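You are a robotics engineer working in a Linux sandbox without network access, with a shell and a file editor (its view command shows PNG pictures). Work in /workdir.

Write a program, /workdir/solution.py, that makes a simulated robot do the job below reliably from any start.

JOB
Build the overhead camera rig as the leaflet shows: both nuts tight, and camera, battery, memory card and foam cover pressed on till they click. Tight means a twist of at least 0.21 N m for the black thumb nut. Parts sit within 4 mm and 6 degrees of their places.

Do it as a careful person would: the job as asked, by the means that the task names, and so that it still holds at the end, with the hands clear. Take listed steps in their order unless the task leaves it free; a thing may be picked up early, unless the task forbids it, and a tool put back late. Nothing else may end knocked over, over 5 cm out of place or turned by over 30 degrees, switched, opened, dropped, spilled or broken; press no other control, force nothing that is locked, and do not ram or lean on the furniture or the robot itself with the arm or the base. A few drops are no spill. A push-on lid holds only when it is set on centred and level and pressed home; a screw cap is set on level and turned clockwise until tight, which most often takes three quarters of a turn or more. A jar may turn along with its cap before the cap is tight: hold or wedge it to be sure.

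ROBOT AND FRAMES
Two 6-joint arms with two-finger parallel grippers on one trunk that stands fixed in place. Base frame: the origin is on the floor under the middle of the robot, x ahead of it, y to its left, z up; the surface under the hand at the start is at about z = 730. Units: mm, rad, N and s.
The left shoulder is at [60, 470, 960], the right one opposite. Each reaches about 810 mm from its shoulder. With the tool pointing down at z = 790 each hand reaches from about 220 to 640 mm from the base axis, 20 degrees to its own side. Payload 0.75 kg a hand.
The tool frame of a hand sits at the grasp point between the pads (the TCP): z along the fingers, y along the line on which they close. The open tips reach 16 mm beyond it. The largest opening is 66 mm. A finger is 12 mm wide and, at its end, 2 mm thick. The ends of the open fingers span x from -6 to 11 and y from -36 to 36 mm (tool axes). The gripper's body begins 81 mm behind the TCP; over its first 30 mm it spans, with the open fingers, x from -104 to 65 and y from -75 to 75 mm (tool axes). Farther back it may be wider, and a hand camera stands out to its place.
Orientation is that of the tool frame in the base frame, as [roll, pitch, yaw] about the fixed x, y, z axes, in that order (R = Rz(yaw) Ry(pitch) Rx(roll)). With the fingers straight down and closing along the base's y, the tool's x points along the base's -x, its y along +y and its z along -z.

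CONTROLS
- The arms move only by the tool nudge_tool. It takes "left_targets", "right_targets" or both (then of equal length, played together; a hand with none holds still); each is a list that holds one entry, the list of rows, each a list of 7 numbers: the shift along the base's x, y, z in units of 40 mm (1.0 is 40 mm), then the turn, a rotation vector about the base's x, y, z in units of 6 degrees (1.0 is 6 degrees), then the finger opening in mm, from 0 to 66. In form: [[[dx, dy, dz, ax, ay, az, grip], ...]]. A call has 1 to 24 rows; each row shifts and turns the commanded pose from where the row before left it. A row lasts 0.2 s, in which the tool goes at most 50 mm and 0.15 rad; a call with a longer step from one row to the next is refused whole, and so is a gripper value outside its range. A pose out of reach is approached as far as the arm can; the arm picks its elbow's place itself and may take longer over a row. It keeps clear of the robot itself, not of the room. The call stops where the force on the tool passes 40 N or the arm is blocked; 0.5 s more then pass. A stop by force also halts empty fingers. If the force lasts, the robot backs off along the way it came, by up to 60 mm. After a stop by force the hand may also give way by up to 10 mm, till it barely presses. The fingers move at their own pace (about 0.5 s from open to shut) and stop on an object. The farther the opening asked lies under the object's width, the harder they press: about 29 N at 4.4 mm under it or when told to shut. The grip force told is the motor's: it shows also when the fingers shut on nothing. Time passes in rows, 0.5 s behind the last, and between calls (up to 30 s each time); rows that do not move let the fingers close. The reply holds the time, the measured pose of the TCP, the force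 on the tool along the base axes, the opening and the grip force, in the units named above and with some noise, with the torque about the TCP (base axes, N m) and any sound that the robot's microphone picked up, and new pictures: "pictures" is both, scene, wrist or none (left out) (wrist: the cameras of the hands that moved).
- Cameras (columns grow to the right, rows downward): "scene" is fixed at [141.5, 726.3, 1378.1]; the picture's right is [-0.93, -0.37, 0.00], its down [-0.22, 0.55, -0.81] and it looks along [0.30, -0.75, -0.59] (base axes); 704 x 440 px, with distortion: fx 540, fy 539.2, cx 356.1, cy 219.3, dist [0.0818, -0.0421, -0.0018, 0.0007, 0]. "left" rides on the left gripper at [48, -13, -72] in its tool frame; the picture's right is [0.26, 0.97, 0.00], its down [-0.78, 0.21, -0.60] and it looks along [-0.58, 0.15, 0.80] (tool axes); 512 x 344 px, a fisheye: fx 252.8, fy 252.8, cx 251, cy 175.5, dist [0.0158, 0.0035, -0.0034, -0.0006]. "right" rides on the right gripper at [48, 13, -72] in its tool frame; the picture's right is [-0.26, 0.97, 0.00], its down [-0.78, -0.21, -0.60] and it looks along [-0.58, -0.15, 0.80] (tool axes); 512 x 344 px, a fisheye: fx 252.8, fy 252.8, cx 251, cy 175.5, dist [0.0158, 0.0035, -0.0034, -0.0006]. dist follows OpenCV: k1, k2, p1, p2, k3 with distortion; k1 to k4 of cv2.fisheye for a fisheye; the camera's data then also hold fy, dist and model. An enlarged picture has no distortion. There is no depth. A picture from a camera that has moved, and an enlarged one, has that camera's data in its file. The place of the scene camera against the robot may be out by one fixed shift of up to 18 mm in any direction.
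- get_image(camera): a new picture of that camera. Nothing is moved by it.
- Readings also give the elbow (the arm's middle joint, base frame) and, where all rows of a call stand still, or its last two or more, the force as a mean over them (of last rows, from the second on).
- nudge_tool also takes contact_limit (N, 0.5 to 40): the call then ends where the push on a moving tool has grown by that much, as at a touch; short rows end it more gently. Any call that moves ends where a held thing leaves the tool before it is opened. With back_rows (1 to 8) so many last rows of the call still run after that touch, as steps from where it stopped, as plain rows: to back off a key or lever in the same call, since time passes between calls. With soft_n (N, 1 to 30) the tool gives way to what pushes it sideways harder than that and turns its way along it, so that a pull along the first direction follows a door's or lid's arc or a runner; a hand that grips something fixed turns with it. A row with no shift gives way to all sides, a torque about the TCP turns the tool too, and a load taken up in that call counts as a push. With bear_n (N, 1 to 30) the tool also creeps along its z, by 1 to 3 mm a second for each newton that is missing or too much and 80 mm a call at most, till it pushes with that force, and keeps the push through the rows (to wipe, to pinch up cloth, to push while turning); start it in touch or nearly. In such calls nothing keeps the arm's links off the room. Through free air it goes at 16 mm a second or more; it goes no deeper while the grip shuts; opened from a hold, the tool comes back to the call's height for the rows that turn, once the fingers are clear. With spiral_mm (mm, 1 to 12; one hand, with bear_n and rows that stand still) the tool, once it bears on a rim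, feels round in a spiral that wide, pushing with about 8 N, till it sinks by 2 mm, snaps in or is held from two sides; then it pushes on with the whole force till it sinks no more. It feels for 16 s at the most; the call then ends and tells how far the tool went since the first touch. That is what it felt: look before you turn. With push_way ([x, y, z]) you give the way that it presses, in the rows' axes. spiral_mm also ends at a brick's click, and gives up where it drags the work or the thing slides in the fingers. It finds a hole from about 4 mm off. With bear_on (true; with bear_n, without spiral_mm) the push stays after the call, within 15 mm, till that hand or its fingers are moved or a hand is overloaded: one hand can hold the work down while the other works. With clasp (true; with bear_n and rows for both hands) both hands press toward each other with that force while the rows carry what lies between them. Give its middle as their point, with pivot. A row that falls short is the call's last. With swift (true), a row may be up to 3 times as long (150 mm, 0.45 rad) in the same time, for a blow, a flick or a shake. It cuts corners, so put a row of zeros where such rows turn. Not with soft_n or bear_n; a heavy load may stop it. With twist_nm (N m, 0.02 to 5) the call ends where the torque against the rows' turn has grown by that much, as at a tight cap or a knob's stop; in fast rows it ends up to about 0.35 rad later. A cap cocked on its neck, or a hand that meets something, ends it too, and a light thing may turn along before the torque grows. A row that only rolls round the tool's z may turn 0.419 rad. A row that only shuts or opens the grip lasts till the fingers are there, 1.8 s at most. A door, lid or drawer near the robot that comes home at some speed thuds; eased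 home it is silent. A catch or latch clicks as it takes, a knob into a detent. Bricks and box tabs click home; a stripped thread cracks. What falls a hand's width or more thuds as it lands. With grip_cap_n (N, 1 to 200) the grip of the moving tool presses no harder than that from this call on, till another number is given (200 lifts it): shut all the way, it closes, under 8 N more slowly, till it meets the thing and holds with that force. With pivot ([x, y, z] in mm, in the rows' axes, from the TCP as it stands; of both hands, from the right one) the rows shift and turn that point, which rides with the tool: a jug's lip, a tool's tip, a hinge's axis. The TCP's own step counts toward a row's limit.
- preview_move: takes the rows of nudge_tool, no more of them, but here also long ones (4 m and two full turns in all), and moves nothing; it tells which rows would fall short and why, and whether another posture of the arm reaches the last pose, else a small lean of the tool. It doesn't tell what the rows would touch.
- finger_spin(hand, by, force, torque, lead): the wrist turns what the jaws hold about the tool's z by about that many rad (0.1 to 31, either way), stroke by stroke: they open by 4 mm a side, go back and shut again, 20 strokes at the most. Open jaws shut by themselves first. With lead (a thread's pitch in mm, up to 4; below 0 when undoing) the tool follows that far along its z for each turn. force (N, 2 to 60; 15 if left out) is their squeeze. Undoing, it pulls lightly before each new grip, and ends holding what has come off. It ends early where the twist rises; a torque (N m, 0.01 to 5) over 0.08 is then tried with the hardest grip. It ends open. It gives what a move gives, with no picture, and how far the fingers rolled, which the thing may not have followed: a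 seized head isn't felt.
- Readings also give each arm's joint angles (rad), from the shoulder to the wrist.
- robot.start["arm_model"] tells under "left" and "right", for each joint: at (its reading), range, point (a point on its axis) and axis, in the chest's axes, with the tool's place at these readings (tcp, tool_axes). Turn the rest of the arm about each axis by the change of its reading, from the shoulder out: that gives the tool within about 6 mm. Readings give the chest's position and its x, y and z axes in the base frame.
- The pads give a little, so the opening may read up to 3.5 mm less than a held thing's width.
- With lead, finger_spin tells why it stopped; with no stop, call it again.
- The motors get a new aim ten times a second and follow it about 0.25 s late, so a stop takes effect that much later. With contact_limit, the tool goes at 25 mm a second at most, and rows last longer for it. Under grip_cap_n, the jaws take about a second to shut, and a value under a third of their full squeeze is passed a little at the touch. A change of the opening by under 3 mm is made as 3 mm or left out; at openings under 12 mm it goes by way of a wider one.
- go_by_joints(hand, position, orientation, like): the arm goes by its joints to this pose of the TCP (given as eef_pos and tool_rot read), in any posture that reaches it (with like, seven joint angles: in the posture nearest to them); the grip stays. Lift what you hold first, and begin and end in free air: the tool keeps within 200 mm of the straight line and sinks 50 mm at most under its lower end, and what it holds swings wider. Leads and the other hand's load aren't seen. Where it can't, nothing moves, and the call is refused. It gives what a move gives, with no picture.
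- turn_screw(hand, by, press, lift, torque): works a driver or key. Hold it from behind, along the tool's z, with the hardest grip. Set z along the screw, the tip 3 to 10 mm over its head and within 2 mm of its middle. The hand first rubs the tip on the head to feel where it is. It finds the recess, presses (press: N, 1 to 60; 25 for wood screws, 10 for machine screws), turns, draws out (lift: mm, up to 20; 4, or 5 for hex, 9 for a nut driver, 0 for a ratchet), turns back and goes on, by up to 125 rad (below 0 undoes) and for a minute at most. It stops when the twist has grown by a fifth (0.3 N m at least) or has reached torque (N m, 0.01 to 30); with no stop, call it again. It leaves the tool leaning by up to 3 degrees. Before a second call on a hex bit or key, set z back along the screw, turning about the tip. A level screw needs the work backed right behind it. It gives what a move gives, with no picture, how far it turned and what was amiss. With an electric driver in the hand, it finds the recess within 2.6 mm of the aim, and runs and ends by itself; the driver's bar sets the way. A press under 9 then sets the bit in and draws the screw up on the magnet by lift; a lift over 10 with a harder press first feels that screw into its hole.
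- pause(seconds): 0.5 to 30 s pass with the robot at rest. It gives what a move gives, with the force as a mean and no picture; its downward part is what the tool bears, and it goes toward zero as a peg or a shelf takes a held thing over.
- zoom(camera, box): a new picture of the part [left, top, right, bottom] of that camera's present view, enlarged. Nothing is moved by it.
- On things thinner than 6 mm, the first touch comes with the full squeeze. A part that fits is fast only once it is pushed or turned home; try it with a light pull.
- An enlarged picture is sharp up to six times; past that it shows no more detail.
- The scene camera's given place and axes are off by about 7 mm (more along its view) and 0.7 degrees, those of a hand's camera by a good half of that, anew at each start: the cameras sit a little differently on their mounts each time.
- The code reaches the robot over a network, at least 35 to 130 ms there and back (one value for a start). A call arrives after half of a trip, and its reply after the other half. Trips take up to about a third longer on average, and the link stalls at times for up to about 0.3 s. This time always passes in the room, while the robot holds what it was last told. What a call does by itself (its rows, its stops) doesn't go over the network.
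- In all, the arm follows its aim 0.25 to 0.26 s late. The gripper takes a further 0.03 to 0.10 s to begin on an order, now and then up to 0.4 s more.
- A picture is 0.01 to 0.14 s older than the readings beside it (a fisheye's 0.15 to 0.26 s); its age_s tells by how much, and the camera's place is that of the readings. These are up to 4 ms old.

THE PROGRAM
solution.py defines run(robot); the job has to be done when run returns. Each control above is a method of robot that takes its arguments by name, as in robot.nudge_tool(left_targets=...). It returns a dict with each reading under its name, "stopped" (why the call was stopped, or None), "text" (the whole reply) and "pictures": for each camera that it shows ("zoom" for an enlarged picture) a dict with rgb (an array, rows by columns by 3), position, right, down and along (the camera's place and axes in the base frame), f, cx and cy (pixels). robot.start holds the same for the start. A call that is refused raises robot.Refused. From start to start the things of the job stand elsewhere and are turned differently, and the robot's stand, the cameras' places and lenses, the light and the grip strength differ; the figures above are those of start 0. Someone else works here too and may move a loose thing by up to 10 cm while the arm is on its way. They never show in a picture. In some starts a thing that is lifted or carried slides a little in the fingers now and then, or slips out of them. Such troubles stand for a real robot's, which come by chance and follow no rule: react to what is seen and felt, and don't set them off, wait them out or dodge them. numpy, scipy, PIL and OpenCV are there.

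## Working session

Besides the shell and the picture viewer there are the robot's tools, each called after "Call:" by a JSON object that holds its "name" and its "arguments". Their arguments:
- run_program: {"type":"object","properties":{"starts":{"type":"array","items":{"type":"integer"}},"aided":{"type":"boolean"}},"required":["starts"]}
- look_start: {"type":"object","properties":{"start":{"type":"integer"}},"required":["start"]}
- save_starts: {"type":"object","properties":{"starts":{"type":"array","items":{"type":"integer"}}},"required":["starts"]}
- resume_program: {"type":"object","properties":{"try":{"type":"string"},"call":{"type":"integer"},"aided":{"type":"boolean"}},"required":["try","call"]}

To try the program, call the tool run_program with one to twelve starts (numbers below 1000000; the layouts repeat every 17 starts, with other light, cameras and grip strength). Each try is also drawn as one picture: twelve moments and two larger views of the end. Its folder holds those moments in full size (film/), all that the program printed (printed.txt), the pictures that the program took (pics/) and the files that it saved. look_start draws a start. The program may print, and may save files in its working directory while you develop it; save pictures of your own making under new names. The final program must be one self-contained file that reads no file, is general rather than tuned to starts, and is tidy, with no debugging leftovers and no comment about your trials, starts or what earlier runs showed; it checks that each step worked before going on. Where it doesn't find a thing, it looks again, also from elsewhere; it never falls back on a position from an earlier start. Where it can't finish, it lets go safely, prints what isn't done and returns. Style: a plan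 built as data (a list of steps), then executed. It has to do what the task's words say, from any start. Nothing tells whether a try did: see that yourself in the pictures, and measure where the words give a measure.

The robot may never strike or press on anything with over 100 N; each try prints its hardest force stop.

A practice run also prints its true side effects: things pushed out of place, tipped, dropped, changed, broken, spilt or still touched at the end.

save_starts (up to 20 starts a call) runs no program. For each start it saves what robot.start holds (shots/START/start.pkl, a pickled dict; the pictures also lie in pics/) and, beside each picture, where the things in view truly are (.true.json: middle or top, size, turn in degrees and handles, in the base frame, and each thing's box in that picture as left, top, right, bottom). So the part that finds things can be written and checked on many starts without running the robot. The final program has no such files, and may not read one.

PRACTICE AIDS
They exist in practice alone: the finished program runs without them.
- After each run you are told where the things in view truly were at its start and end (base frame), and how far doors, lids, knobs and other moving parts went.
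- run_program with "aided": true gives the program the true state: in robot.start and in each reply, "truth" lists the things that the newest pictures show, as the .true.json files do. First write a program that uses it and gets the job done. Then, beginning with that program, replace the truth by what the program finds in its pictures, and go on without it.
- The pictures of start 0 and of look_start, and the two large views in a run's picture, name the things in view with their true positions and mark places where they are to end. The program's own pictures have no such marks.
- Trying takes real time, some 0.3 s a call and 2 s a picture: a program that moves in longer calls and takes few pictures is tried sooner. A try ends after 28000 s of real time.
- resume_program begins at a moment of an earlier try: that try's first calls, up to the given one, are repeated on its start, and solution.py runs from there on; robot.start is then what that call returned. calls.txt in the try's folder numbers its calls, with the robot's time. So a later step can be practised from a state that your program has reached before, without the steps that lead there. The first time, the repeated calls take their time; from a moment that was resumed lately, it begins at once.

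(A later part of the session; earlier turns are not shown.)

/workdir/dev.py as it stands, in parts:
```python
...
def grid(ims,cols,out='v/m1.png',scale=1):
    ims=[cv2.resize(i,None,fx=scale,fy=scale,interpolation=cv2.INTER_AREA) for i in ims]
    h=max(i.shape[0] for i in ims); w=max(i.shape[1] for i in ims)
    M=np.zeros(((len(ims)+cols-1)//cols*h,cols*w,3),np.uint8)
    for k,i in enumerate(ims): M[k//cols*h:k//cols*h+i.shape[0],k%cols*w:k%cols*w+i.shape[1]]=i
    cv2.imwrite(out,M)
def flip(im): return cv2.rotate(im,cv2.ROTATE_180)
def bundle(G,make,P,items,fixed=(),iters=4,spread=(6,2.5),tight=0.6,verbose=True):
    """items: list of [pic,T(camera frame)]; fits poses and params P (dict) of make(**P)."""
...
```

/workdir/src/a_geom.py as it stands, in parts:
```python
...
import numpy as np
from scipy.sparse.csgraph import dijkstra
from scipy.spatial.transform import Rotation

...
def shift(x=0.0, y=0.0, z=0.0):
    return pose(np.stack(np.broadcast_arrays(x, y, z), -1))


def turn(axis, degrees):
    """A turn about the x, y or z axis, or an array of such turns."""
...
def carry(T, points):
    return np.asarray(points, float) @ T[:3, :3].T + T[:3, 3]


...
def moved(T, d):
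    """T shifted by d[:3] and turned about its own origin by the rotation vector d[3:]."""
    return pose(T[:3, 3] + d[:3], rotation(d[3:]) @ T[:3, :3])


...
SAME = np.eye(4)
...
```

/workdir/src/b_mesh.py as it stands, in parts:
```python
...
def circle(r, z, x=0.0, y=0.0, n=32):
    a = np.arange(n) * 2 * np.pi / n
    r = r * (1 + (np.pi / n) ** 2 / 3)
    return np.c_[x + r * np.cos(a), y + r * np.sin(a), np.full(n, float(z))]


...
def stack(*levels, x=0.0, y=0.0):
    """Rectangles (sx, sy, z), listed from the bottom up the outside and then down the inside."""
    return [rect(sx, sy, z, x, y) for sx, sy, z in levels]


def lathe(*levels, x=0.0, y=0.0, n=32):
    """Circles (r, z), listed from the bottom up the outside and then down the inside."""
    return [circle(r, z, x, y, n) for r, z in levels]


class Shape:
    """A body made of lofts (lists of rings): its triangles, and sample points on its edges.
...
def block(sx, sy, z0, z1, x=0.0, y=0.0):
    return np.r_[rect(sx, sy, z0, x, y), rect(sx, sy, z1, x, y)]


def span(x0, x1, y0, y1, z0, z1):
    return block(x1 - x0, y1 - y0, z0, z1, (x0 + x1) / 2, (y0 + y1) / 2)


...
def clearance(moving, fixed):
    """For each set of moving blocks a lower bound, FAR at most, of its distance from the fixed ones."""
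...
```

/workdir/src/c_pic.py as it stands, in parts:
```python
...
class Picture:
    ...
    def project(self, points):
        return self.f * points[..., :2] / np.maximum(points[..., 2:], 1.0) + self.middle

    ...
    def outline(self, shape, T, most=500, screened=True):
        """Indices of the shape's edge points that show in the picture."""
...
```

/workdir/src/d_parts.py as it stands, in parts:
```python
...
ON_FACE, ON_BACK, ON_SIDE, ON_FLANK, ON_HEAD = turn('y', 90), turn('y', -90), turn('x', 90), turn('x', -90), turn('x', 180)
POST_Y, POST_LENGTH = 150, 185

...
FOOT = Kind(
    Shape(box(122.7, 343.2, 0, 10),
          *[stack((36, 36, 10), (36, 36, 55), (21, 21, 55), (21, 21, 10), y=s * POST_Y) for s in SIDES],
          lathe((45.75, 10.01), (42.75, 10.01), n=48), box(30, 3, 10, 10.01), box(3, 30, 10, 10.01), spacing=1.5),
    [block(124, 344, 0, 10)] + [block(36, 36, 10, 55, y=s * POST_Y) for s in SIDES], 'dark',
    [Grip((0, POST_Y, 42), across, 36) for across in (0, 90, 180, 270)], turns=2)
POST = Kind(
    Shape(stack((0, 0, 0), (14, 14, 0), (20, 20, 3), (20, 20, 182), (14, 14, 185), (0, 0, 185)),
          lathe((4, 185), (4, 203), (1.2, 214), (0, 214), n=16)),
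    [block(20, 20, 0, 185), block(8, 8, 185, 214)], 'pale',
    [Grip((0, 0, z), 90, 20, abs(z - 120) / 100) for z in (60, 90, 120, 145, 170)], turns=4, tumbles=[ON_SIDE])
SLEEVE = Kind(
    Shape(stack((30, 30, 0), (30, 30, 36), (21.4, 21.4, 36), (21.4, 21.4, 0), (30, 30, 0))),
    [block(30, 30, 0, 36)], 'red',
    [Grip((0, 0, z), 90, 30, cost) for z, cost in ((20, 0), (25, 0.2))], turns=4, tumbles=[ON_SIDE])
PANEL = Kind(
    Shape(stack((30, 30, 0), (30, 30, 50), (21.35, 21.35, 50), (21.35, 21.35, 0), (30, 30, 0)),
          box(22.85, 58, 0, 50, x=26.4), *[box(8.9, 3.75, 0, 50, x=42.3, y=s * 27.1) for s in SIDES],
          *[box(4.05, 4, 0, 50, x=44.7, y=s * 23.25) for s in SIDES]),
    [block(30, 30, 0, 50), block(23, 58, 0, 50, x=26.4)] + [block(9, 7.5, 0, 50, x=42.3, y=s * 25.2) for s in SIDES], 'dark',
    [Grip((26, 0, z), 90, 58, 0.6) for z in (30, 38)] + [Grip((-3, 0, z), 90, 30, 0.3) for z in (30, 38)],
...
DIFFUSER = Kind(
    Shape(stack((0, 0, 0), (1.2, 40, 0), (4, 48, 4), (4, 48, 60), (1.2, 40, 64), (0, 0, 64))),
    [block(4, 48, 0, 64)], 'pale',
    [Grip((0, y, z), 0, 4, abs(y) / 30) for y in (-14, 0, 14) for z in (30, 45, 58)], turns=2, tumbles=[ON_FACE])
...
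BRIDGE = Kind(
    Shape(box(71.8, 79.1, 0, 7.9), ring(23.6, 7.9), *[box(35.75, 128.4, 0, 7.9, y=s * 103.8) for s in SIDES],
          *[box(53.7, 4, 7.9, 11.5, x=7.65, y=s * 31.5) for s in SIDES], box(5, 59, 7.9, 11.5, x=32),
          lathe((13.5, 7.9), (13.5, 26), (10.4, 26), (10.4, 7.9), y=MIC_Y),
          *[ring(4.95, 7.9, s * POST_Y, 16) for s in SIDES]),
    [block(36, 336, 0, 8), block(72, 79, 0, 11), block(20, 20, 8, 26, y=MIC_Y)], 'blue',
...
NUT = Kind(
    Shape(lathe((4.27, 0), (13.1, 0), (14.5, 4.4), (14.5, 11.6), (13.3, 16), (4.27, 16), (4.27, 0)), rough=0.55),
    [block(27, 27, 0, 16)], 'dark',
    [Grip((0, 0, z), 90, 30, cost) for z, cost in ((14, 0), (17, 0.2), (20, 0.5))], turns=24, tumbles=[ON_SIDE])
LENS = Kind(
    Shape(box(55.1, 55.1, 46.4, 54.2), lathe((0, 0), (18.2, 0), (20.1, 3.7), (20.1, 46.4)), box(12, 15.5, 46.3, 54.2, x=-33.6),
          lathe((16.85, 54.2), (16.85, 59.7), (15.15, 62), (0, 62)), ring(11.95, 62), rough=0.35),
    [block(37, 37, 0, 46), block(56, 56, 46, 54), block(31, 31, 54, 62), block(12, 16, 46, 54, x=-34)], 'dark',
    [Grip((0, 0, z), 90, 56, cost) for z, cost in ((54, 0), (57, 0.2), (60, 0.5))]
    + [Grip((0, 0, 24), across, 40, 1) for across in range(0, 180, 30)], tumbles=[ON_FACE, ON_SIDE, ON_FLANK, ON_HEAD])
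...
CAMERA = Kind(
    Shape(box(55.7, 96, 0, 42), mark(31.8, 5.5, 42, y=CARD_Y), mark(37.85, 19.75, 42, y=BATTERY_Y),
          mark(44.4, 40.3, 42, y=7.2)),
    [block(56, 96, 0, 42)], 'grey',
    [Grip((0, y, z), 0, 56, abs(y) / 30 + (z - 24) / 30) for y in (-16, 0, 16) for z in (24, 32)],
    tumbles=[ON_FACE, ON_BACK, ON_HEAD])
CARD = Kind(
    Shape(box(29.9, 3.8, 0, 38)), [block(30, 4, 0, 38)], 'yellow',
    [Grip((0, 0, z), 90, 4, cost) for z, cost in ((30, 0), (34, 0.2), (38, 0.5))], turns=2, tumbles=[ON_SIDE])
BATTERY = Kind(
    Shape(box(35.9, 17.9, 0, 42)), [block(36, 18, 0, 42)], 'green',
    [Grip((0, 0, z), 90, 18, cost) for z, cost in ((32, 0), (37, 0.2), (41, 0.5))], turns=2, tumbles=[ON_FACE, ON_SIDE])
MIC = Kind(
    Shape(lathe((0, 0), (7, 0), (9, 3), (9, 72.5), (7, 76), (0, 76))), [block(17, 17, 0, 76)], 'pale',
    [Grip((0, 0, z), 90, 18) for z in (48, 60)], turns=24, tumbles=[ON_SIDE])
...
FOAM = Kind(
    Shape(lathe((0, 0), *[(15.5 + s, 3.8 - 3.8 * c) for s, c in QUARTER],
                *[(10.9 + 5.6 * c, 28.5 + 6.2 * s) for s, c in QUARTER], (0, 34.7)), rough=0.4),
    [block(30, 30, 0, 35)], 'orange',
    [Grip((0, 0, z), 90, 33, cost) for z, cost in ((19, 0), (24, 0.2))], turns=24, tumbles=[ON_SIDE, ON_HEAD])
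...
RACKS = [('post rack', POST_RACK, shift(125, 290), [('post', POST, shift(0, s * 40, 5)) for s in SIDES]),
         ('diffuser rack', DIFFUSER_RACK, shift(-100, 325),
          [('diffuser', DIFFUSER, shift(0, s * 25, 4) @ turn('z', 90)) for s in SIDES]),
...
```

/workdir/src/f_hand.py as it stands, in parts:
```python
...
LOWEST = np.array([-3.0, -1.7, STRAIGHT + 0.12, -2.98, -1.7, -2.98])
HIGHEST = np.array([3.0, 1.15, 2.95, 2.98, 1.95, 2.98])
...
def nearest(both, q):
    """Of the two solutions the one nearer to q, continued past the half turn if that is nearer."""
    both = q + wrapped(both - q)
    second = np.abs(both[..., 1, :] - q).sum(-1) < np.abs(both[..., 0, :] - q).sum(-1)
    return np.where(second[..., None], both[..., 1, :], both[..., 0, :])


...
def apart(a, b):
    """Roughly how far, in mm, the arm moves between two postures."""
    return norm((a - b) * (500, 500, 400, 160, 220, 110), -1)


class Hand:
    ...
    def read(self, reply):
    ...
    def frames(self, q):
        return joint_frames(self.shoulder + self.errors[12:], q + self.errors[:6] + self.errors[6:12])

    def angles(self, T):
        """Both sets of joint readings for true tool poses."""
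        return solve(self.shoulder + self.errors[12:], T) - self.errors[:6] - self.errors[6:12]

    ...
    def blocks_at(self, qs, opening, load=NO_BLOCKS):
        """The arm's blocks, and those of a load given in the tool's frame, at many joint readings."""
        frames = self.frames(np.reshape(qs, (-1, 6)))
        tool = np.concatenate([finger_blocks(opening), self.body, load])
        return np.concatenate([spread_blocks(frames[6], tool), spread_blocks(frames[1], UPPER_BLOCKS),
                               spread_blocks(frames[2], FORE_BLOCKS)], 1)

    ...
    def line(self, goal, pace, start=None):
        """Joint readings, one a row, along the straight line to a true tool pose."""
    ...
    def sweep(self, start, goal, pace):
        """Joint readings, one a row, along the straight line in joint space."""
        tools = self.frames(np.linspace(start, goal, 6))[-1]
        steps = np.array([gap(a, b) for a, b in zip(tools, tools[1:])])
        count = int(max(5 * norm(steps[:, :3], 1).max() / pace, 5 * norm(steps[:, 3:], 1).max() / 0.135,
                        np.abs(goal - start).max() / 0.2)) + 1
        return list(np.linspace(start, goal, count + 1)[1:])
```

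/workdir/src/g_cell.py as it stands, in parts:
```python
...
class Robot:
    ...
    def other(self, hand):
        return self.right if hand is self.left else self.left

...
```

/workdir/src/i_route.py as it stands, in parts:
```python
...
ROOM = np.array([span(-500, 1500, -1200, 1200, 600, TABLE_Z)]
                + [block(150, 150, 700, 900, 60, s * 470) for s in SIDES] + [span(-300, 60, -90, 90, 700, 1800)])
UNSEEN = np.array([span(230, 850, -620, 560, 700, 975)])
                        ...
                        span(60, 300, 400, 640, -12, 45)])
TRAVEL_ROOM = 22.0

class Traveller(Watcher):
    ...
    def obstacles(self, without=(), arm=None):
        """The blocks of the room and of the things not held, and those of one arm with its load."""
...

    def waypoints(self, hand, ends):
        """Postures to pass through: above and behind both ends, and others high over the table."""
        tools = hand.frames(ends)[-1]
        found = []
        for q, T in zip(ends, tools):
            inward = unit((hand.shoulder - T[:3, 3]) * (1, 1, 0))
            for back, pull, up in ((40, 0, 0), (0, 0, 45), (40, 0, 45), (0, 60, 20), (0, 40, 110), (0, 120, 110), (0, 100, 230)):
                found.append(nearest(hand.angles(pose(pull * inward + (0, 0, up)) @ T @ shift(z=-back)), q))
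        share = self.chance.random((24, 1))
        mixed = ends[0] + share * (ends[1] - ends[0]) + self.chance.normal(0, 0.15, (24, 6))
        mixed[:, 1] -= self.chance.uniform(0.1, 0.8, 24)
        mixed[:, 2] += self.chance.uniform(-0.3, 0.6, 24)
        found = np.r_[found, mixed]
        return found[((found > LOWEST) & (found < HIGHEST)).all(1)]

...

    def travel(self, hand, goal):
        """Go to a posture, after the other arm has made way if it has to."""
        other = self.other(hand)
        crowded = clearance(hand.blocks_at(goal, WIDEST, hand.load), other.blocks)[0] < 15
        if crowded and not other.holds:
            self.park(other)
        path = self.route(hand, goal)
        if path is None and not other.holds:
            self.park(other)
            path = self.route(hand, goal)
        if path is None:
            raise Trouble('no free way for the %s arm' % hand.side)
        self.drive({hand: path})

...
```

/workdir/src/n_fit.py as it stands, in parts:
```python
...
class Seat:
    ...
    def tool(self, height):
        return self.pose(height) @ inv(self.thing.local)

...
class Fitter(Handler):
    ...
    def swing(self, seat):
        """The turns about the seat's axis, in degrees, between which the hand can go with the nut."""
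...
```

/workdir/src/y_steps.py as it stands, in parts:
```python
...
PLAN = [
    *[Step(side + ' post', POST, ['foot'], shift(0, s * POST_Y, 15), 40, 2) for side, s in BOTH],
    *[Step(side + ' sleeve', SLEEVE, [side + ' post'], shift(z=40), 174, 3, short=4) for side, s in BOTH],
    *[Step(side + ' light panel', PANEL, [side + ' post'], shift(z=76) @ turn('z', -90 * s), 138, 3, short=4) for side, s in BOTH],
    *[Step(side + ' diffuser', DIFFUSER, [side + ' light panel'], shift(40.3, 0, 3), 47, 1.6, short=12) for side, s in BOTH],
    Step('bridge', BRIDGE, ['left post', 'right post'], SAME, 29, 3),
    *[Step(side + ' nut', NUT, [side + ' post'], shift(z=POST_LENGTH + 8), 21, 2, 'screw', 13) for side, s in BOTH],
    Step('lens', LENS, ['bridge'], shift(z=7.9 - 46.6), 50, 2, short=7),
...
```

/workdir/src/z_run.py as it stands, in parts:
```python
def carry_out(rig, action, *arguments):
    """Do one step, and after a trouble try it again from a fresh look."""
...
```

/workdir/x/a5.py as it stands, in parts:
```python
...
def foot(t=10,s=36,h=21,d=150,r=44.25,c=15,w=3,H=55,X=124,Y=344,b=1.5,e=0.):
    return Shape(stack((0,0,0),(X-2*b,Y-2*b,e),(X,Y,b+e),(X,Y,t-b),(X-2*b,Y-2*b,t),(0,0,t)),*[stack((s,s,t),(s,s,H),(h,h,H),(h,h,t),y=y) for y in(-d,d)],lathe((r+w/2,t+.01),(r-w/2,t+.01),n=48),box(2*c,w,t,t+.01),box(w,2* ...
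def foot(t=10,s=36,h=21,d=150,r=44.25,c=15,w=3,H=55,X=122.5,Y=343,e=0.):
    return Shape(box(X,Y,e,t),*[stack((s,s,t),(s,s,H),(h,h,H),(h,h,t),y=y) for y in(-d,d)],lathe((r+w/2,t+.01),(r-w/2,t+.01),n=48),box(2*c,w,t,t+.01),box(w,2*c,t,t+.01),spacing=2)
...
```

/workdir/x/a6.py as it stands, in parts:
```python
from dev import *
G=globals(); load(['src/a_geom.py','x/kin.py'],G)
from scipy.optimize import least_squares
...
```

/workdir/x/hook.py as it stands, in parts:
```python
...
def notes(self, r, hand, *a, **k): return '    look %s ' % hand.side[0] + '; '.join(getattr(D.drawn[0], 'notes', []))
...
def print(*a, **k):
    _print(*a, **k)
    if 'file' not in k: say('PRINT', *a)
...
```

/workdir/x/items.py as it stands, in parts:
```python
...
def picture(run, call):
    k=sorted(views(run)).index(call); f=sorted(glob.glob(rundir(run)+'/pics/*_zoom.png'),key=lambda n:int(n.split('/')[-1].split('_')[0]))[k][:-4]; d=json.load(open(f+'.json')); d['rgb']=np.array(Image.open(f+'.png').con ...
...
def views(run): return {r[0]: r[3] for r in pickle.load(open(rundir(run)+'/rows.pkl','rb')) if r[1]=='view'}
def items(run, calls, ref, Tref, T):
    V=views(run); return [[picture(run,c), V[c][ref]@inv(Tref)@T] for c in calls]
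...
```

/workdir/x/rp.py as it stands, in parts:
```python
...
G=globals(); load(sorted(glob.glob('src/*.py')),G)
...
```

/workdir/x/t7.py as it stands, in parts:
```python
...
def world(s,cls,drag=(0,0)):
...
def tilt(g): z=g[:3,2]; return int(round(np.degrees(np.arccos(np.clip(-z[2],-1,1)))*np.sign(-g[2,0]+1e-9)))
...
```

View /workdir/v/m1.png

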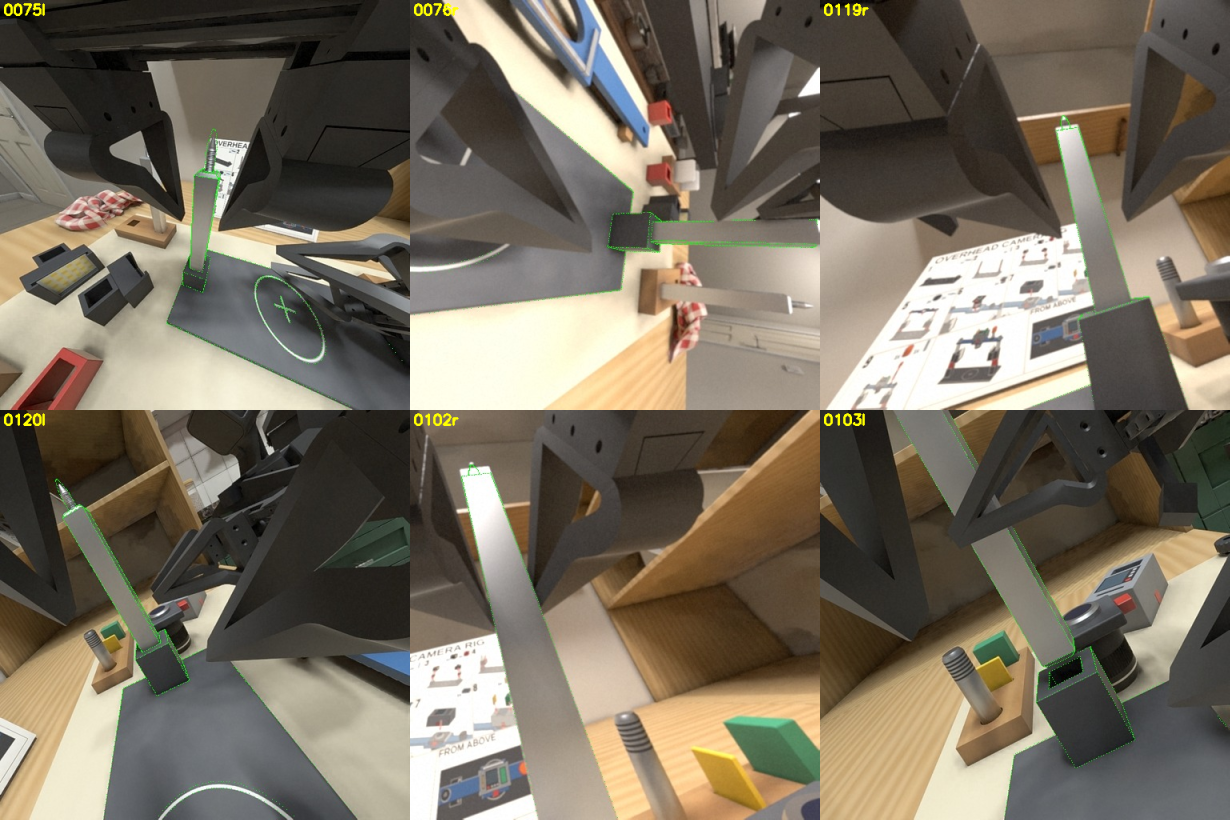

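```bash
cd /workdir && cat > x/crop.py <<'EOF'
"""crop.py run  call:thingname:x,y,z:halfmm ... : crops round a point of a thing, with the model drawn"""
from x.items import *
run=int(sys.argv[1]); ims=[]
K={'post':POST,'foot':FOOT,'sleeve':SLEEVE,'panel':PANEL,'diffuser':DIFFUSER,'bridge':BRIDGE,'nut':NUT,'lens':LENS,'camera':CAMERA,'card':CARD,'battery':BATTERY,'micro':MIC,'foam':FOAM}
for a in sys.argv[2:]:
    c,name,p,h=a.split(':'); c=int(c); p=np.array(p.split(','),float); V=views(run)
    key=[k for k in V[c] if k.endswith(name)][0]; nxt=V[c][key]
    pic=picture(run,c); P=carry(nxt,p); u,v=pic.project(P); r=float(h)*pic.f/P[2]; s=400/(2*r)
    kind=[v_ for k_,v_ in K.items() if k_ in key][-1] if 'post' not in key else POST
    M=np.array([[s,0,200-s*u],[0,s,200-s*v]]); im=cv2.warpAffine((255*(pic.rgb[...,::-1]/255.)**.8).astype(np.uint8),M,(400,400),flags=cv2.INTER_CUBIC)
    k=pic.outline(kind.shape,nxt,3000)
    for x,y in pic.project(carry(nxt,kind.shape.points[k]))*s+M[:,2]: cv2.circle(im,(int(x),int(y)),1,(0,255,0),-1)
    im=flip(im); cv2.putText(im,str(c),(4,18),0,.6,(0,255,255),2); ims.append(im)
grid(ims,min(len(ims),4))
EOF
./py - <<'EOF'
from x.items import *
print(list(views(25)[120]))
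EOF
./py x/crop.py 25 47:post13:0,0,195:30 49:post13:0,0,195:30 75:post13:0,0,195:30 80:post14:0,0,195:30 82:post14:0,0,195:30 119:post14:0,0,195:30 120:post14:0,0,195:30 103:post14:0,0,0:30
```

```text
['board0', 'bridge1', 'foot2', 'camera3', 'light panel4', 'light panel5', 'lens6', 'sleeve7', 'sleeve8', 'foam cover9', 'nut10', 'nut11', 'post rack12', 'left post13', 'right post14', 'diffuser rack15', 'diffuser16', 'diffuser17', 'tray18', 'microphone19', 'memory card20', 'battery21']
```

View /workdir/v/m1.png

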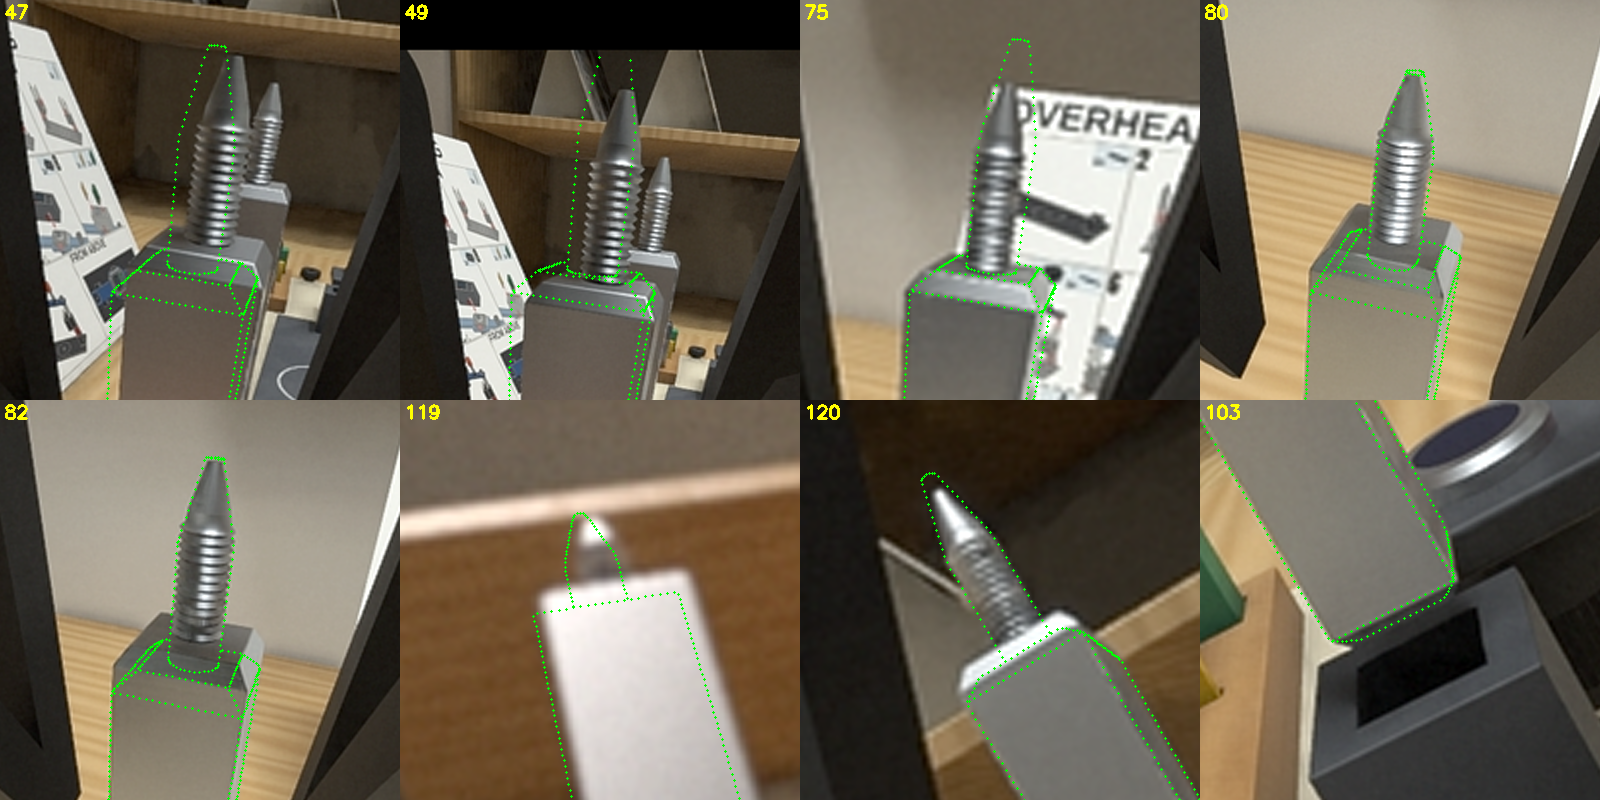

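```bash
cd /workdir && cat > x/m2.py <<'EOF'
from x.items import *
V=views(25)
def post(w,b,bz,c,cz,h,r,zs,rt,top):
    return Shape(stack((0,0,0),(w-2*c,w-2*c,0),(w,w,cz),(w,w,h-bz),(w-2*b,w-2*b,h),(0,0,h)),lathe((r,h),(r,zs),(rt,top),(0,top),n=16))
its=[]
for key,calls in (('13',(49,53,55,58,59,62,75)),('14',(80,82,87,89,91,93,98,103,106,120))):
    for c in calls:
        nx=min(k for k in V if k>c)
        name=[k for k in V[c] if k.endswith('post'+key)][0]
        its.append([picture(25,c),V[c][name]@(shift(z=-5) if c in (75,120,49) else SAME)])
P=bundle(G,post,dict(w=20,b=3,bz=3,c=3,cz=3,h=190,r=3.8,zs=204,rt=1,top=214),its,iters=8,spread=(2.5,1),fixed=('top','w'))
S=post(**P); ims=[]
for it in its[:1]+its[6:9]+its[11:12]+its[-3:]:
    pic,T=it[:2]
    for p in ((0,0,197),(0,0,0)):
        Q=carry(T,p); u,v=pic.project(Q)
        if Q[2]>0 and 0<u<512 and 0<v<512 and len(ims)<8:
            r=25*pic.f/Q[2]; s=300/(2*r); M=np.array([[s,0,150-s*u],[0,s,150-s*v]]); im=cv2.warpAffine(pic.rgb[...,::-1].copy(),M,(300,300),flags=cv2.INTER_CUBIC)
            for x,y in pic.project(carry(T,S.points[pic.outline(S,T,3000)]))*s+M[:,2]: cv2.circle(im,(int(x),int(y)),1,(0,255,0),-1)
            ims.append(flip(im))
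grid(ims,4)
EOF
./py x/m2.py
```

```text
b=2.00, bz=2.95, c=1.41, cz=0.40, h=189.82, r=3.77, zs=205.07, rt=1.04 | scores [0.8  0.77 0.85 0.86 0.72 0.71 0.73 0.78 0.8  0.87 0.83 0.86 0.88 0.86 0.81 0.79 0.67]
```

View /workdir/v/m1.png

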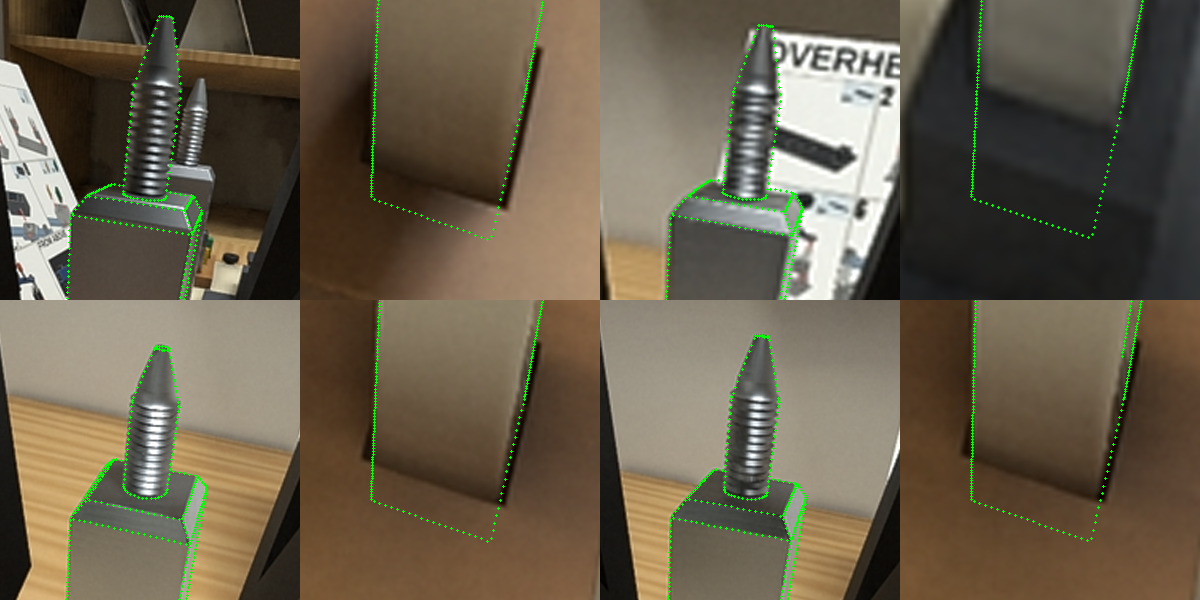

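```bash
cd /workdir && python3 - <<'EOF'
p='src/d_parts.py'; s=open(p).read()
s=s.replace("POST_Y, POST_LENGTH = 150, 185","POST_Y, POST_LENGTH = 150, 190")
s=s.replace('''    Shape(stack((0, 0, 0), (14, 14, 0), (20, 20, 3), (20, 20, 182), (14, 14, 185), (0, 0, 185)),
          lathe((4, 185), (4, 203), (1.2, 214), (0, 214), n=16)),
    [block(20, 20, 0, 185), block(8, 8, 185, 214)], 'pale',''','''    Shape(stack((0, 0, 0), (16, 16, 0), (20, 20, 3), (20, 20, 187), (16, 16, 190), (0, 0, 190)),
          lathe((3.8, 190), (3.8, 205), (1.05, 214), (0, 214), n=16)),
    [block(20, 20, 0, 190), block(8, 8, 190, 214)], 'pale',''')
open(p,'w').write(s)
p='src/y_steps.py'; s=open(p).read()
s=s.replace("shift(0, s * POST_Y, 15), 40, 2)","shift(0, s * POST_Y, 10), 45, 2)").replace("shift(z=40), 174,","shift(z=45), 169,").replace("shift(z=76) @ turn('z', -90 * s), 138,","shift(z=81) @ turn('z', -90 * s), 133,")
s=s.replace("SAME, 29, 3)","SAME, 24, 3)").replace("21, 2, 'screw', 13)","16, 2, 'screw', 11)")
open(p,'w').write(s)
p='src/i_route.py'; s=open(p).read()
s=s.replace("[span(-300, 60, -90, 90, 700, 1800)])","[span(-300, 175, -390, 390, 700, 852)])")
open(p,'w').write(s)
EOF
cat x/rp.py | head -40; cat x/t7.py
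```

```text
from dev import *
G=globals(); load(sorted(glob.glob('src/*.py')),G)
RUNS={2:'runs/015_start2',**{s:'runs/016_start%d'%s for s in (4,6,11,13,15,16,0)}}
KINDS={'rig foot':'FOOT','rig post':'POST','spacer sleeve':'SLEEVE','light panel':'PANEL','diffuser':'DIFFUSER','camera bridge':'BRIDGE','camera lens':'LENS','microphone':'MIC','black thumb nut':'NUT','film camera':'CAMERA','camera battery':'BATTERY','memory card':'CARD','foam cover':'FOAM'}
def truth(s):
    out={}
    for f in glob.glob('shots/%d/pics/*.true.json'%s):
        d=json.load(open(f))
        for t in (d['things'] if isinstance(d,dict) else d):
            out[(t['name'],tuple(np.round(t['centre'])))]=t
    return list(out.values())
def replay(s,cls=None):
    start,L=pickle.load(open(RUNS[s]+'/log.pkl','rb'))
    class Rb:
        def zoom(self,**k):
            if self.fresh: self.fresh=False; return self.next
            v=dict(self.next['pictures']['zoom']); h=w.left if k['camera']=='left' else w.right
            f,m,_=h.optics; b=np.array(k['box'],float); c=np.array([[b[0],b[1]],[b[2],b[3]],[b[0],b[3]],[b[2],b[1]]])-m; r=norm(c,1)[:,None]
            p=np.tan(r/f)*c/r*v['f']+(v['cx'],v['cy']); mid=(p.min(0)+p.max(0))/2; z=1.0
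            A=np.array([[z,0,255.5-z*mid[0]],[0,z,255.5-z*mid[1]]])
            v['rgb']=cv2.warpAffine(v['rgb'],A,(512,512),flags=cv2.INTER_CUBIC,borderMode=cv2.BORDER_REPLICATE); v['f']*=z; v['cx'],v['cy']=A@(v['cx'],v['cy'],1)
            return {'pictures':{'zoom':v}}
    rb=Rb(); rb.start=start
    w=(cls or Finder)(rb); n=0
    for name,k,r in L:
        if name!='zoom': w.take(r); continue
        h=w.left if k['camera']=='left' else w.right; rb.next=r; rb.fresh=True; n+=1
        if n<=2: w.check_mount(h); continue
        yield w,h,w.snap(h)
def true_pose(t):
    k=G[KINDS[t['name']]]; yaw=t['yaw']+(0 if t['name'] in('light panel','diffuser') else 90)
    T=pose(t['centre'])@turn('z',yaw)
    c=k.shape.centre.copy()
    return k,T@pose(-c)
exec(open('x/rp.py').read())
FOAMXY={2:(68,-325),11:(-142,-405)}
def world(s,cls,drag=(0,0)):
    class Rb: start=pickle.load(open('shots/%d/start.pkl'%s,'rb'))
    w=cls(Rb()); TR=[true_pose(t) for t in truth(s)]
    for t in w.things[1:]:
        k=[i for i,(kind,T) in enumerate(TR) if kind is t.kind]
        if k: T=TR.pop(k[0])[1]; t.put(None,T@turn('z',180*(t.kind is FOOT and abs(yaw_of(T))>90)),.5,.3); t.known=True
    w.lay_out_kit()
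    for t in w.things:
        if not t.known: t.put(None,w.board.T@shift(*(FOAMXY.get(s,(-150,-360)) if t.kind is FOAM else (60,-390))),.5,.3); t.known=True
    w.foot.local=shift(*drag)@w.foot.local
    return w
def tilt(g): z=g[:3,2]; return int(round(np.degrees(np.arccos(np.clip(-z[2],-1,1)))*np.sign(-g[2,0]+1e-9)))
if __name__=='__main__':
  for a in sys.argv[1:]:
    s,*d=map(int,a.split(',')); w=world(s,Planner,d or (0,0)); names={'foot':w.foot}; out=[]; t0=time.time()
    for st in PLAN:
        T=names[st.base].T@st.place; best=None
        cands=[t for t in w.things if t.kind is st.kind and not t.built]
        lasts=[h for hand in w.hands for h in w.placed(w.grasps(hand,cands[0]),cands[0],shift(z=st.short)@T,st.depth+10-st.short)]
        for t in cands[:1]:
            rise=40 if t.parent is not None else 25
            firsts=[h for hand in w.hands for h in w.placed(w.grasps(hand,t),t,t.T,rise)]
            d=[(f.cost+l.cost,f,l) for f in firsts for l in lasts if f.hand is l.hand and np.array_equal(f.grasp,l.grasp)]
            c,f,l=min(d,key=lambda e:e[0],default=(np.inf,None,None))
            b,(give,take,air)=w.regrasp(t,firsts,lasts,c)
            if give.cost<np.inf: txt='%s%d%s%s%d %.1f'%(give.hand.side[0],tilt(give.grasp),'~' if air else '_',take.hand.side[0],tilt(take.grasp),b)
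            elif f: txt='%s%d %.1f'%(f.hand.side[0],tilt(f.grasp),c)
            else: txt='NONE(%d,%d)'%(len(firsts),len(lasts))
        out.append(''.join(x[0] for x in st.name.split())+':'+txt)
        t.put(names[st.base],T,.3,.3); t.built=True; names[st.name]=t
    print(a,'%.0fs'%(time.time()-t0),' | '.join(out),flush=True)
```

```bash
cd /workdir && cat > x/ideal.py <<'EOF'
"""ideal.py S ... : the whole plan on a perfect robot (planning and routing only)"""
exec(open('x/t7.py').read().split("if __name__")[0])
class Ideal(Fitter):
    def play(s,*a,**k): pass
    def drive(s,paths,hold=1):
        for h,qs in paths.items(): h.q=qs[-1]; h.opening=h.opening if h.holds else h.grip; s.rows+=len(qs)
    def glide(s,goals,pace=15,free=True):
        for h,g in goals.items(): h.q=h.line(g,pace)[-1]
    def lead(s,h,start,goals,pace=8,**k):
        for g in goals: h.q=h.line(g,pace)[-1]
        return h.q
    def set_grip(s,h,o,rows=2): h.grip=h.opening=o
    def shut(s,h,t,w): h.grip=w-8; h.opening=w
    def look(s,h,things,*a,**k): return [True]*len(things)
    def press_home(s,seat): return True
    def screw_tight(s,seat,eye): s.note('swing%s'%s.swing(seat)); return True
    def slide_in(s,seat): s.lead(seat.hand,0,[seat.tool(seat.step.short)]); return True
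    def route(s,h,g):
        t=time.process_time(); r=super().route(h,g); t=time.process_time()-t
        if r is None or t>2: s.note('ROUTE%s(%.0fs)'%('-FAIL' if r is None else '',t)); s.bad.append((h.side,h.q,g))
        return r
    def note(s,x): s.notes.append(x)
    def pick(s,t,h): s.note('%s%d'%(h.hand.side[0],tilt(h.grasp))); super().pick(t,h)
    def set_down(s,t,h): s.note('_'); super().set_down(t,h)
    def hand_over(s,t,g,h): s.note('~%s%d'%(h.hand.side[0],tilt(h.grasp))); super().hand_over(t,g,h)
    def insert(s,st,t,h): s.note('c%.1f'%h.cost); super().insert(st,t,h)
    def post_watch(s,*a):
        e=super().post_watch(*a)
        if e is None: s.note('NOEYE')
        return e
def ideal(n):
    w=world(n,Ideal); w.notes=[]; w.rows=0; w.bad=[]; return w
if __name__=='__main__':
  for a in sys.argv[1:]:
    w=ideal(int(a)); out=[]; t0=time.process_time(); G['print']=lambda *a: w.note('['+' '.join(map(str,a[1:]))[:40]+']')
    try:
        x0=w.foot.T[:2,3]; carry_out(w,w.draw_foot); out.append('foot %s->%s'%(x0.round(),w.foot.T[:2,3].round())+''.join(w.notes))
        for st in PLAN:
            w.notes=[]; out.append(''.join(x[0] for x in st.name.split())+':'); carry_out(w,w.mount,st); out[-1]+=' '.join(w.notes)
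    except Lost as e: out[-1]+=' '.join(w.notes)+' LOST'
    del G['print']; print(a,'cpu %.0fs rows %d'%(time.process_time()-t0,w.rows),' | '.join(out),flush=True)
EOF
(./py x/ideal.py 0 1 2 > v/a.txt 2>&1 & ./py x/ideal.py 3 4 5 > v/b.txt 2>&1; wait); cat v/a.txt v/b.txt
```

```text
0 cpu 15s rows 930 foot [506. -33.]->[506. -33.] | lp:l23 c0.1 | rp:l15 ROUTE-FAIL(0s) ROUTE-FAIL(0s) [no free way for the left arm] l15 ROUTE-FAIL(0s) ROUTE-FAIL(0s) [no free way for the left arm] l15 ROUTE-FAIL(0s) ROUTE-FAIL(0s) [no free way for the left arm] l15 ROUTE-FAIL(0s) ROUTE-FAIL(0s) [no free way for the left arm] l15 ~r83 c0.2 ROUTE-FAIL(0s) | ls:l0 _ l53 c0.9 | rs:l-30 _ r53 c1.1 | llp:l38 c0.3 ROUTE-FAIL(0s) [no free way for the right arm] c0.3 ROUTE-FAIL(0s) [no free way for the right arm] c0.3 | rlp:l8 _ r45 c0.1 | ld:l53 c0.7 | rd:l30 ~r75 c0.3 | b:r-23 c0.3 | ln:r60 ROUTE-FAIL(0s) ROUTE-FAIL(0s) [no free way for the right arm] r60 ROUTE-FAIL(0s) ROUTE-FAIL(0s) [no free way for the right arm] r60 ROUTE-FAIL(0s) ROUTE-FAIL(0s) [no free way for the right arm] r60 ROUTE-FAIL(0s) ROUTE-FAIL(0s) [no free way for the right arm] r60 ROUTE-FAIL(0s) ROUTE-FAIL(0s) [no free way for the right arm] r60 ROUTE-FAIL(0s) ROUTE-FAIL(0s) [no free way for the right arm] LOST
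1 cpu 2s rows 39 foot [513.  -7.]->[485. -35.] | lp:l23 ROUTE-FAIL(0s) ROUTE-FAIL(0s) [no free way for the left arm] l23 ROUTE-FAIL(0s) ROUTE-FAIL(0s) [no free way for the left arm] l23 ROUTE-FAIL(0s) ROUTE-FAIL(0s) [no free way for the left arm] l23 ROUTE-FAIL(0s) ROUTE-FAIL(0s) [no free way for the left arm] l23 ROUTE-FAIL(0s) ROUTE-FAIL(0s) [no free way for the left arm] l23 ROUTE-FAIL(0s) ROUTE-FAIL(0s) [no free way for the left arm] LOST
2 cpu 5s rows 258 foot [610. -53.]->[570. -53.] | lp:l75 c0.2 | rp:l-45 ~r90 c0.2 | ls:l60 ROUTE-FAIL(0s) ROUTE-FAIL(0s) [no free way for the left arm] l60 ROUTE-FAIL(0s) ROUTE-FAIL(0s) [no free way for the left arm] l60 ROUTE-FAIL(0s) ROUTE-FAIL(0s) [no free way for the left arm] l60 ROUTE-FAIL(0s) ROUTE-FAIL(0s) [no free way for the left arm] l60 ROUTE-FAIL(0s) ROUTE-FAIL(0s) [no free way for the left arm] l60 ROUTE-FAIL(0s) ROUTE-FAIL(0s) [no free way for the left arm] LOST
3 cpu 23s rows 92 foot [518. -70.]->[518. -70.] | lp:l75 c0.2 | rp:l83 ROUTE-FAIL(0s) ROUTE-FAIL(0s) [no free way for the left arm] l83 ROUTE-FAIL(0s) ROUTE-FAIL(0s) [no free way for the left arm] l83 ROUTE-FAIL(0s) ROUTE-FAIL(0s) [no free way for the left arm] l83 ROUTE-FAIL(0s) ROUTE-FAIL(0s) [no free way for the left arm] l83 ROUTE-FAIL(0s) ROUTE-FAIL(0s) [no free way for the left arm] l83 ROUTE-FAIL(0s) ROUTE-FAIL(0s) [no free way for the left arm] LOST
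4 cpu 5s rows 195 foot [568. -20.]->[529. -30.] | lp:l75 c0.2 | rp:l23 ~r83 c0.2 | ls:l60 ROUTE-FAIL(0s) ROUTE-FAIL(0s) [no free way for the left arm] l60 ROUTE-FAIL(0s) ROUTE-FAIL(0s) [no free way for the left arm] l60 ROUTE-FAIL(0s) ROUTE-FAIL(0s) [no free way for the left arm] l60 ROUTE-FAIL(0s) ROUTE-FAIL(0s) [no free way for the left arm] l60 ROUTE-FAIL(0s) ROUTE-FAIL(0s) [no free way for the left arm] l60 ROUTE-FAIL(0s) ROUTE-FAIL(0s) [no free way for the left arm] LOST
5 cpu 22s rows 95 foot [518. -70.]->[518. -70.] | lp:l75 c0.2 | rp:l83 ROUTE-FAIL(0s) ROUTE-FAIL(0s) [no free way for the left arm] l83 ROUTE-FAIL(0s) ROUTE-FAIL(0s) [no free way for the left arm] l83 ROUTE-FAIL(0s) ROUTE-FAIL(0s) [no free way for the left arm] l83 ROUTE-FAIL(0s) ROUTE-FAIL(0s) [no free way for the left arm] l83 ROUTE-FAIL(0s) ROUTE-FAIL(0s) [no free way for the left arm] l83 ROUTE-FAIL(0s) ROUTE-FAIL(0s) [no free way for the left arm] LOST
```

```bash
cd /workdir && python3 - <<'EOF'
p='src/i_route.py'; s=open(p).read()
a=s.index("    def waypoints(self"); b=s.index("    def travel(self")
s=s[:a]+'''    def waypoint(self, hand, ends, tree):
        """A random posture to head for: one high over the table, or one that backs off from a posture of the tree."""
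        chance = self.chance
        if chance.random() < 0.4:
            q = ends[0] + chance.random() * (ends[1] - ends[0]) + chance.normal((0, -0.5, 0.15, 0, 0, 0), 0.3)
        else:
            q = tree[chance.integers(len(tree))]
            T = hand.frames(q)[-1] @ shift(z=-chance.uniform(0, 80))
            inward = chance.uniform(-0.05, 0.25) * (hand.shoulder - T[:3, 3])
            q = nearest(hand.angles(moved(T, chance.normal(np.r_[inward + (0, 0, 40), 0, 0, 0], [40] * 3 + [0.2] * 3))), q)
        return np.clip(q, LOWEST, HIGHEST)

    def connect(self, hand, ends, advance):
        """Grow a tree of postures from each end till they meet; gives the chain from one end to the other."""
        trees, parents = [[q] for q in ends], [[None], [None]]

        def grow(side, target):
            k = int(np.argmin(apart(np.array(trees[side]), target)))
            q = advance(trees[side][k], target)
            if q is target or apart(q, trees[side][k]) > 5:
                trees[side].append(q)
                parents[side].append(k)
                return q

        def branch(side):
            k = len(trees[side]) - 1
            while k is not None:
                yield trees[side][k]
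                k = parents[side][k]

        for side in (0, 1) * 350:
            q = grow(side, self.waypoint(hand, ends, trees[side]))
            if q is not None and grow(1 - side, q) is q:
                return list(branch(0))[::-1] + list(branch(1))[1:]
        return None

    def shorten(self, chain, advance):
        """Cut the corners of a chain of postures where there is room."""
        for _ in range(25 if len(chain) > 2 else 0):
            i, j = sorted(self.chance.choice(len(chain) - 1, 2, replace=False))
            a, b = (chain[k] + self.chance.random() * (chain[k + 1] - chain[k]) for k in (i, j))
            if advance(a, b) is b:
                chain = chain[:i + 1] + [a, b] + chain[j + 1:]
        kept = [0]
        while kept[-1] < len(chain) - 1:
            k = kept[-1]
            kept.append(next((j for j in range(len(chain) - 1, k + 1, -1) if advance(chain[k], chain[j]) is chain[j]), k + 1))
        return [chain[k] for k in kept]

    def route(self, hand, goal):
        """Joint readings, one a row, of a free way to the goal, the slower the tighter it is; None if none is found."""
        fixed, ends = self.obstacles(arm=self.other(hand)), np.array([hand.q, goal])
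        opening = hand.opening if hand.holds else max(hand.opening, hand.grip)

        def room(qs):
            return clearance(hand.blocks_at(qs, opening, hand.load), fixed)

        def advance(a, b):
            """How far the arm gets on the straight way from a to b."""
            qs = np.linspace(a, b, int(apart(a, b) / 15) + 2)
            for k in range(1, len(qs), 16):
                wanted = (at_ends + margin / 200 * apart(qs[k:k + 16, None], ends)).min(1)
                free = room(qs[k:k + 16]) >= np.minimum(wanted, margin)
                if not free.all():
                    return qs[k - 1 + np.argmin(free)]
            return b

        at_ends = np.minimum(0.7 * room(ends), room(ends) - 1)
        for margin in TRAVEL_ROOM:
            chain = [hand.q, goal] if advance(hand.q, goal) is goal else self.connect(hand, ends, advance)
            if chain is not None:
                chain, pace = self.shorten(chain, advance), margin * (1.5 if hand.holds else 2)
                qs = [q for a, b in zip(chain, chain[1:]) for q in hand.sweep(a, b, pace)]
                return qs[:-1] + [0.3 * ([hand.q] + qs)[-2] + 0.7 * goal, goal]
        return None

'''+s[b:]
s=s.replace("TRAVEL_ROOM = 22.0","TRAVEL_ROOM = (22.0, 11.0)")
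open(p,'w').write(s)
p='src/a_geom.py'; s=open(p).read()
s=s.replace("from scipy.sparse.csgraph import dijkstra\n","")
open(p,'w').write(s)
EOF
(./py x/ideal.py 0 1 2 > v/a.txt 2>&1 & ./py x/ideal.py 3 4 5 > v/b.txt 2>&1; wait); cat v/a.txt v/b.txt | cut -c1-900
```

```text
0 cpu 10s rows 1027 foot [506. -33.]->[506. -33.] | lp:l23 c0.1 | rp:l15 ~r83 c0.2 | ls:l0 _ l53 c0.9 | rs:l-30 _ r53 c1.1 | llp:l38 c0.3 | rlp:l8 _ r45 c0.1 | ld:l53 c0.7 | rd:l30 ~r75 c0.3 | b:r-23 c0.3 | ln:r60 c1.3 swing[6, -30] | rn:r-45 c0.3 swing[42, -48] | l:[no way is seen to bring the lens to its ] [no way is seen to bring the lens to its ] [no way is seen to bring the lens to its ] [no way is seen to bring the lens to its ] [no way is seen to bring the lens to its ] [no way is seen to bring the lens to its ] LOST
1 cpu 10s rows 1057 foot [513.  -7.]->[485. -35.] | lp:l23 c0.1 | rp:l15 ~r75 c0.2 | ls:l-30 _ l53 c0.9 | rs:l-23 _ r53 c0.9 | llp:l30 c0.5 | rlp:l45 _ r45 c0.1 | ld:l53 c0.7 | rd:l30 ~r75 c0.3 | b:r-23 c0.2 | ln:r53 c1.5 swing[18, -30] | rn:r-15 c0.5 swing[60, -48] | l:[no way is seen to bring the lens to its ] [no way is seen to bring the lens to its ] [no way is seen to bring the lens to its ] [no way is seen to bring the lens to its ] [no way is seen to bring the lens to its ] [no way is seen to bring the lens to its ] LOST
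2 cpu 10s rows 1015 foot [610. -53.]->[570. -53.] | lp:l75 c0.2 | rp:l-45 ~r90 c0.2 | ls:l60 c0.3 | rs:r53 c0.9 | llp:l-8 _ l53 c0.3 | rlp:l45 _ r45 c0.2 | ld:l60 c0.5 | rd:l60 ~r-90 c0.6 | b:r-45 c0.2 | ln:r-37 _ l-45 c0.4 swing[24, -30] | rn:r-45 c0.3 swing[30, -36] | l:[no way is seen to bring the lens to its ] [no way is seen to bring the lens to its ] [no way is seen to bring the lens to its ] [no way is seen to bring the lens to its ] [no way is seen to bring the lens to its ] [no way is seen to bring the lens to its ] LOST
3 cpu 12s rows 1408 foot [518. -70.]->[518. -70.] | lp:l75 c0.2 | rp:l83 ~r30 c0.1 | ls:l0 _ l53 c0.9 | rs:r-15 _ r53 c0.8 | llp:l38 c0.3 | rlp:l23 _ r38 c0.2 | ld:l53 c0.7 | rd:l23 ~r68 c0.4 | b:r-23 c0.2 | ln:l-45 c0.4 swing[30, -36] | rn:r-37 c0.4 swing[42, -54] | l:r-52 c0.5 | c:r-37 c0.3 | mc:r60 c0.8 | b:r68 c0.7 | m:r23 c0.1 | fc:r-45 c0.2
4 cpu 15s rows 1364 foot [568. -20.]->[529. -30.] | lp:l75 c0.2 | rp:l23 ~r83 c0.2 | ls:l60 c0.3 | rs:l-8 _ r53 c0.9 | llp:l-8 _ l45 c0.2 | rlp:l45 _ r45 c0.1 | ld:l60 c0.5 | rd:l23 ~r68 c0.4 | b:r-45 c0.2 | ln:r-45 _ l-45 c0.4 swing[30, -42] | rn:r-45 c0.3 swing[36, -48] | l:r45 _ r-60 c0.7 | c:r45 c0.6 | mc:[no way is seen to bring the memory card ] [no way is seen to bring the memory card ] [no way is seen to bring the memory card ] [no way is seen to bring the memory card ] [no way is seen to bring the memory card ] [no way is seen to bring the memory card ] LOST
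5 cpu 12s rows 1435 foot [518. -70.]->[518. -70.] | lp:l75 c0.2 | rp:l83 ~r30 c0.1 | ls:l-23 _ l53 c0.9 | rs:r-8 _ r53 c0.8 | llp:l-8 _ l38 c0.3 | rlp:l15 _ r38 c0.2 | ld:l53 c0.7 | rd:l23 ~r68 c0.4 | b:r-23 c0.2 | ln:l-45 c0.4 swing[30, -36] | rn:r-37 c0.4 swing[42, -54] | l:r-52 c0.5 | c:r45 c0.3 | mc:r60 c0.8 | b:r68 c0.7 | m:r23 c0.1 | fc:r-45 c0.2
```

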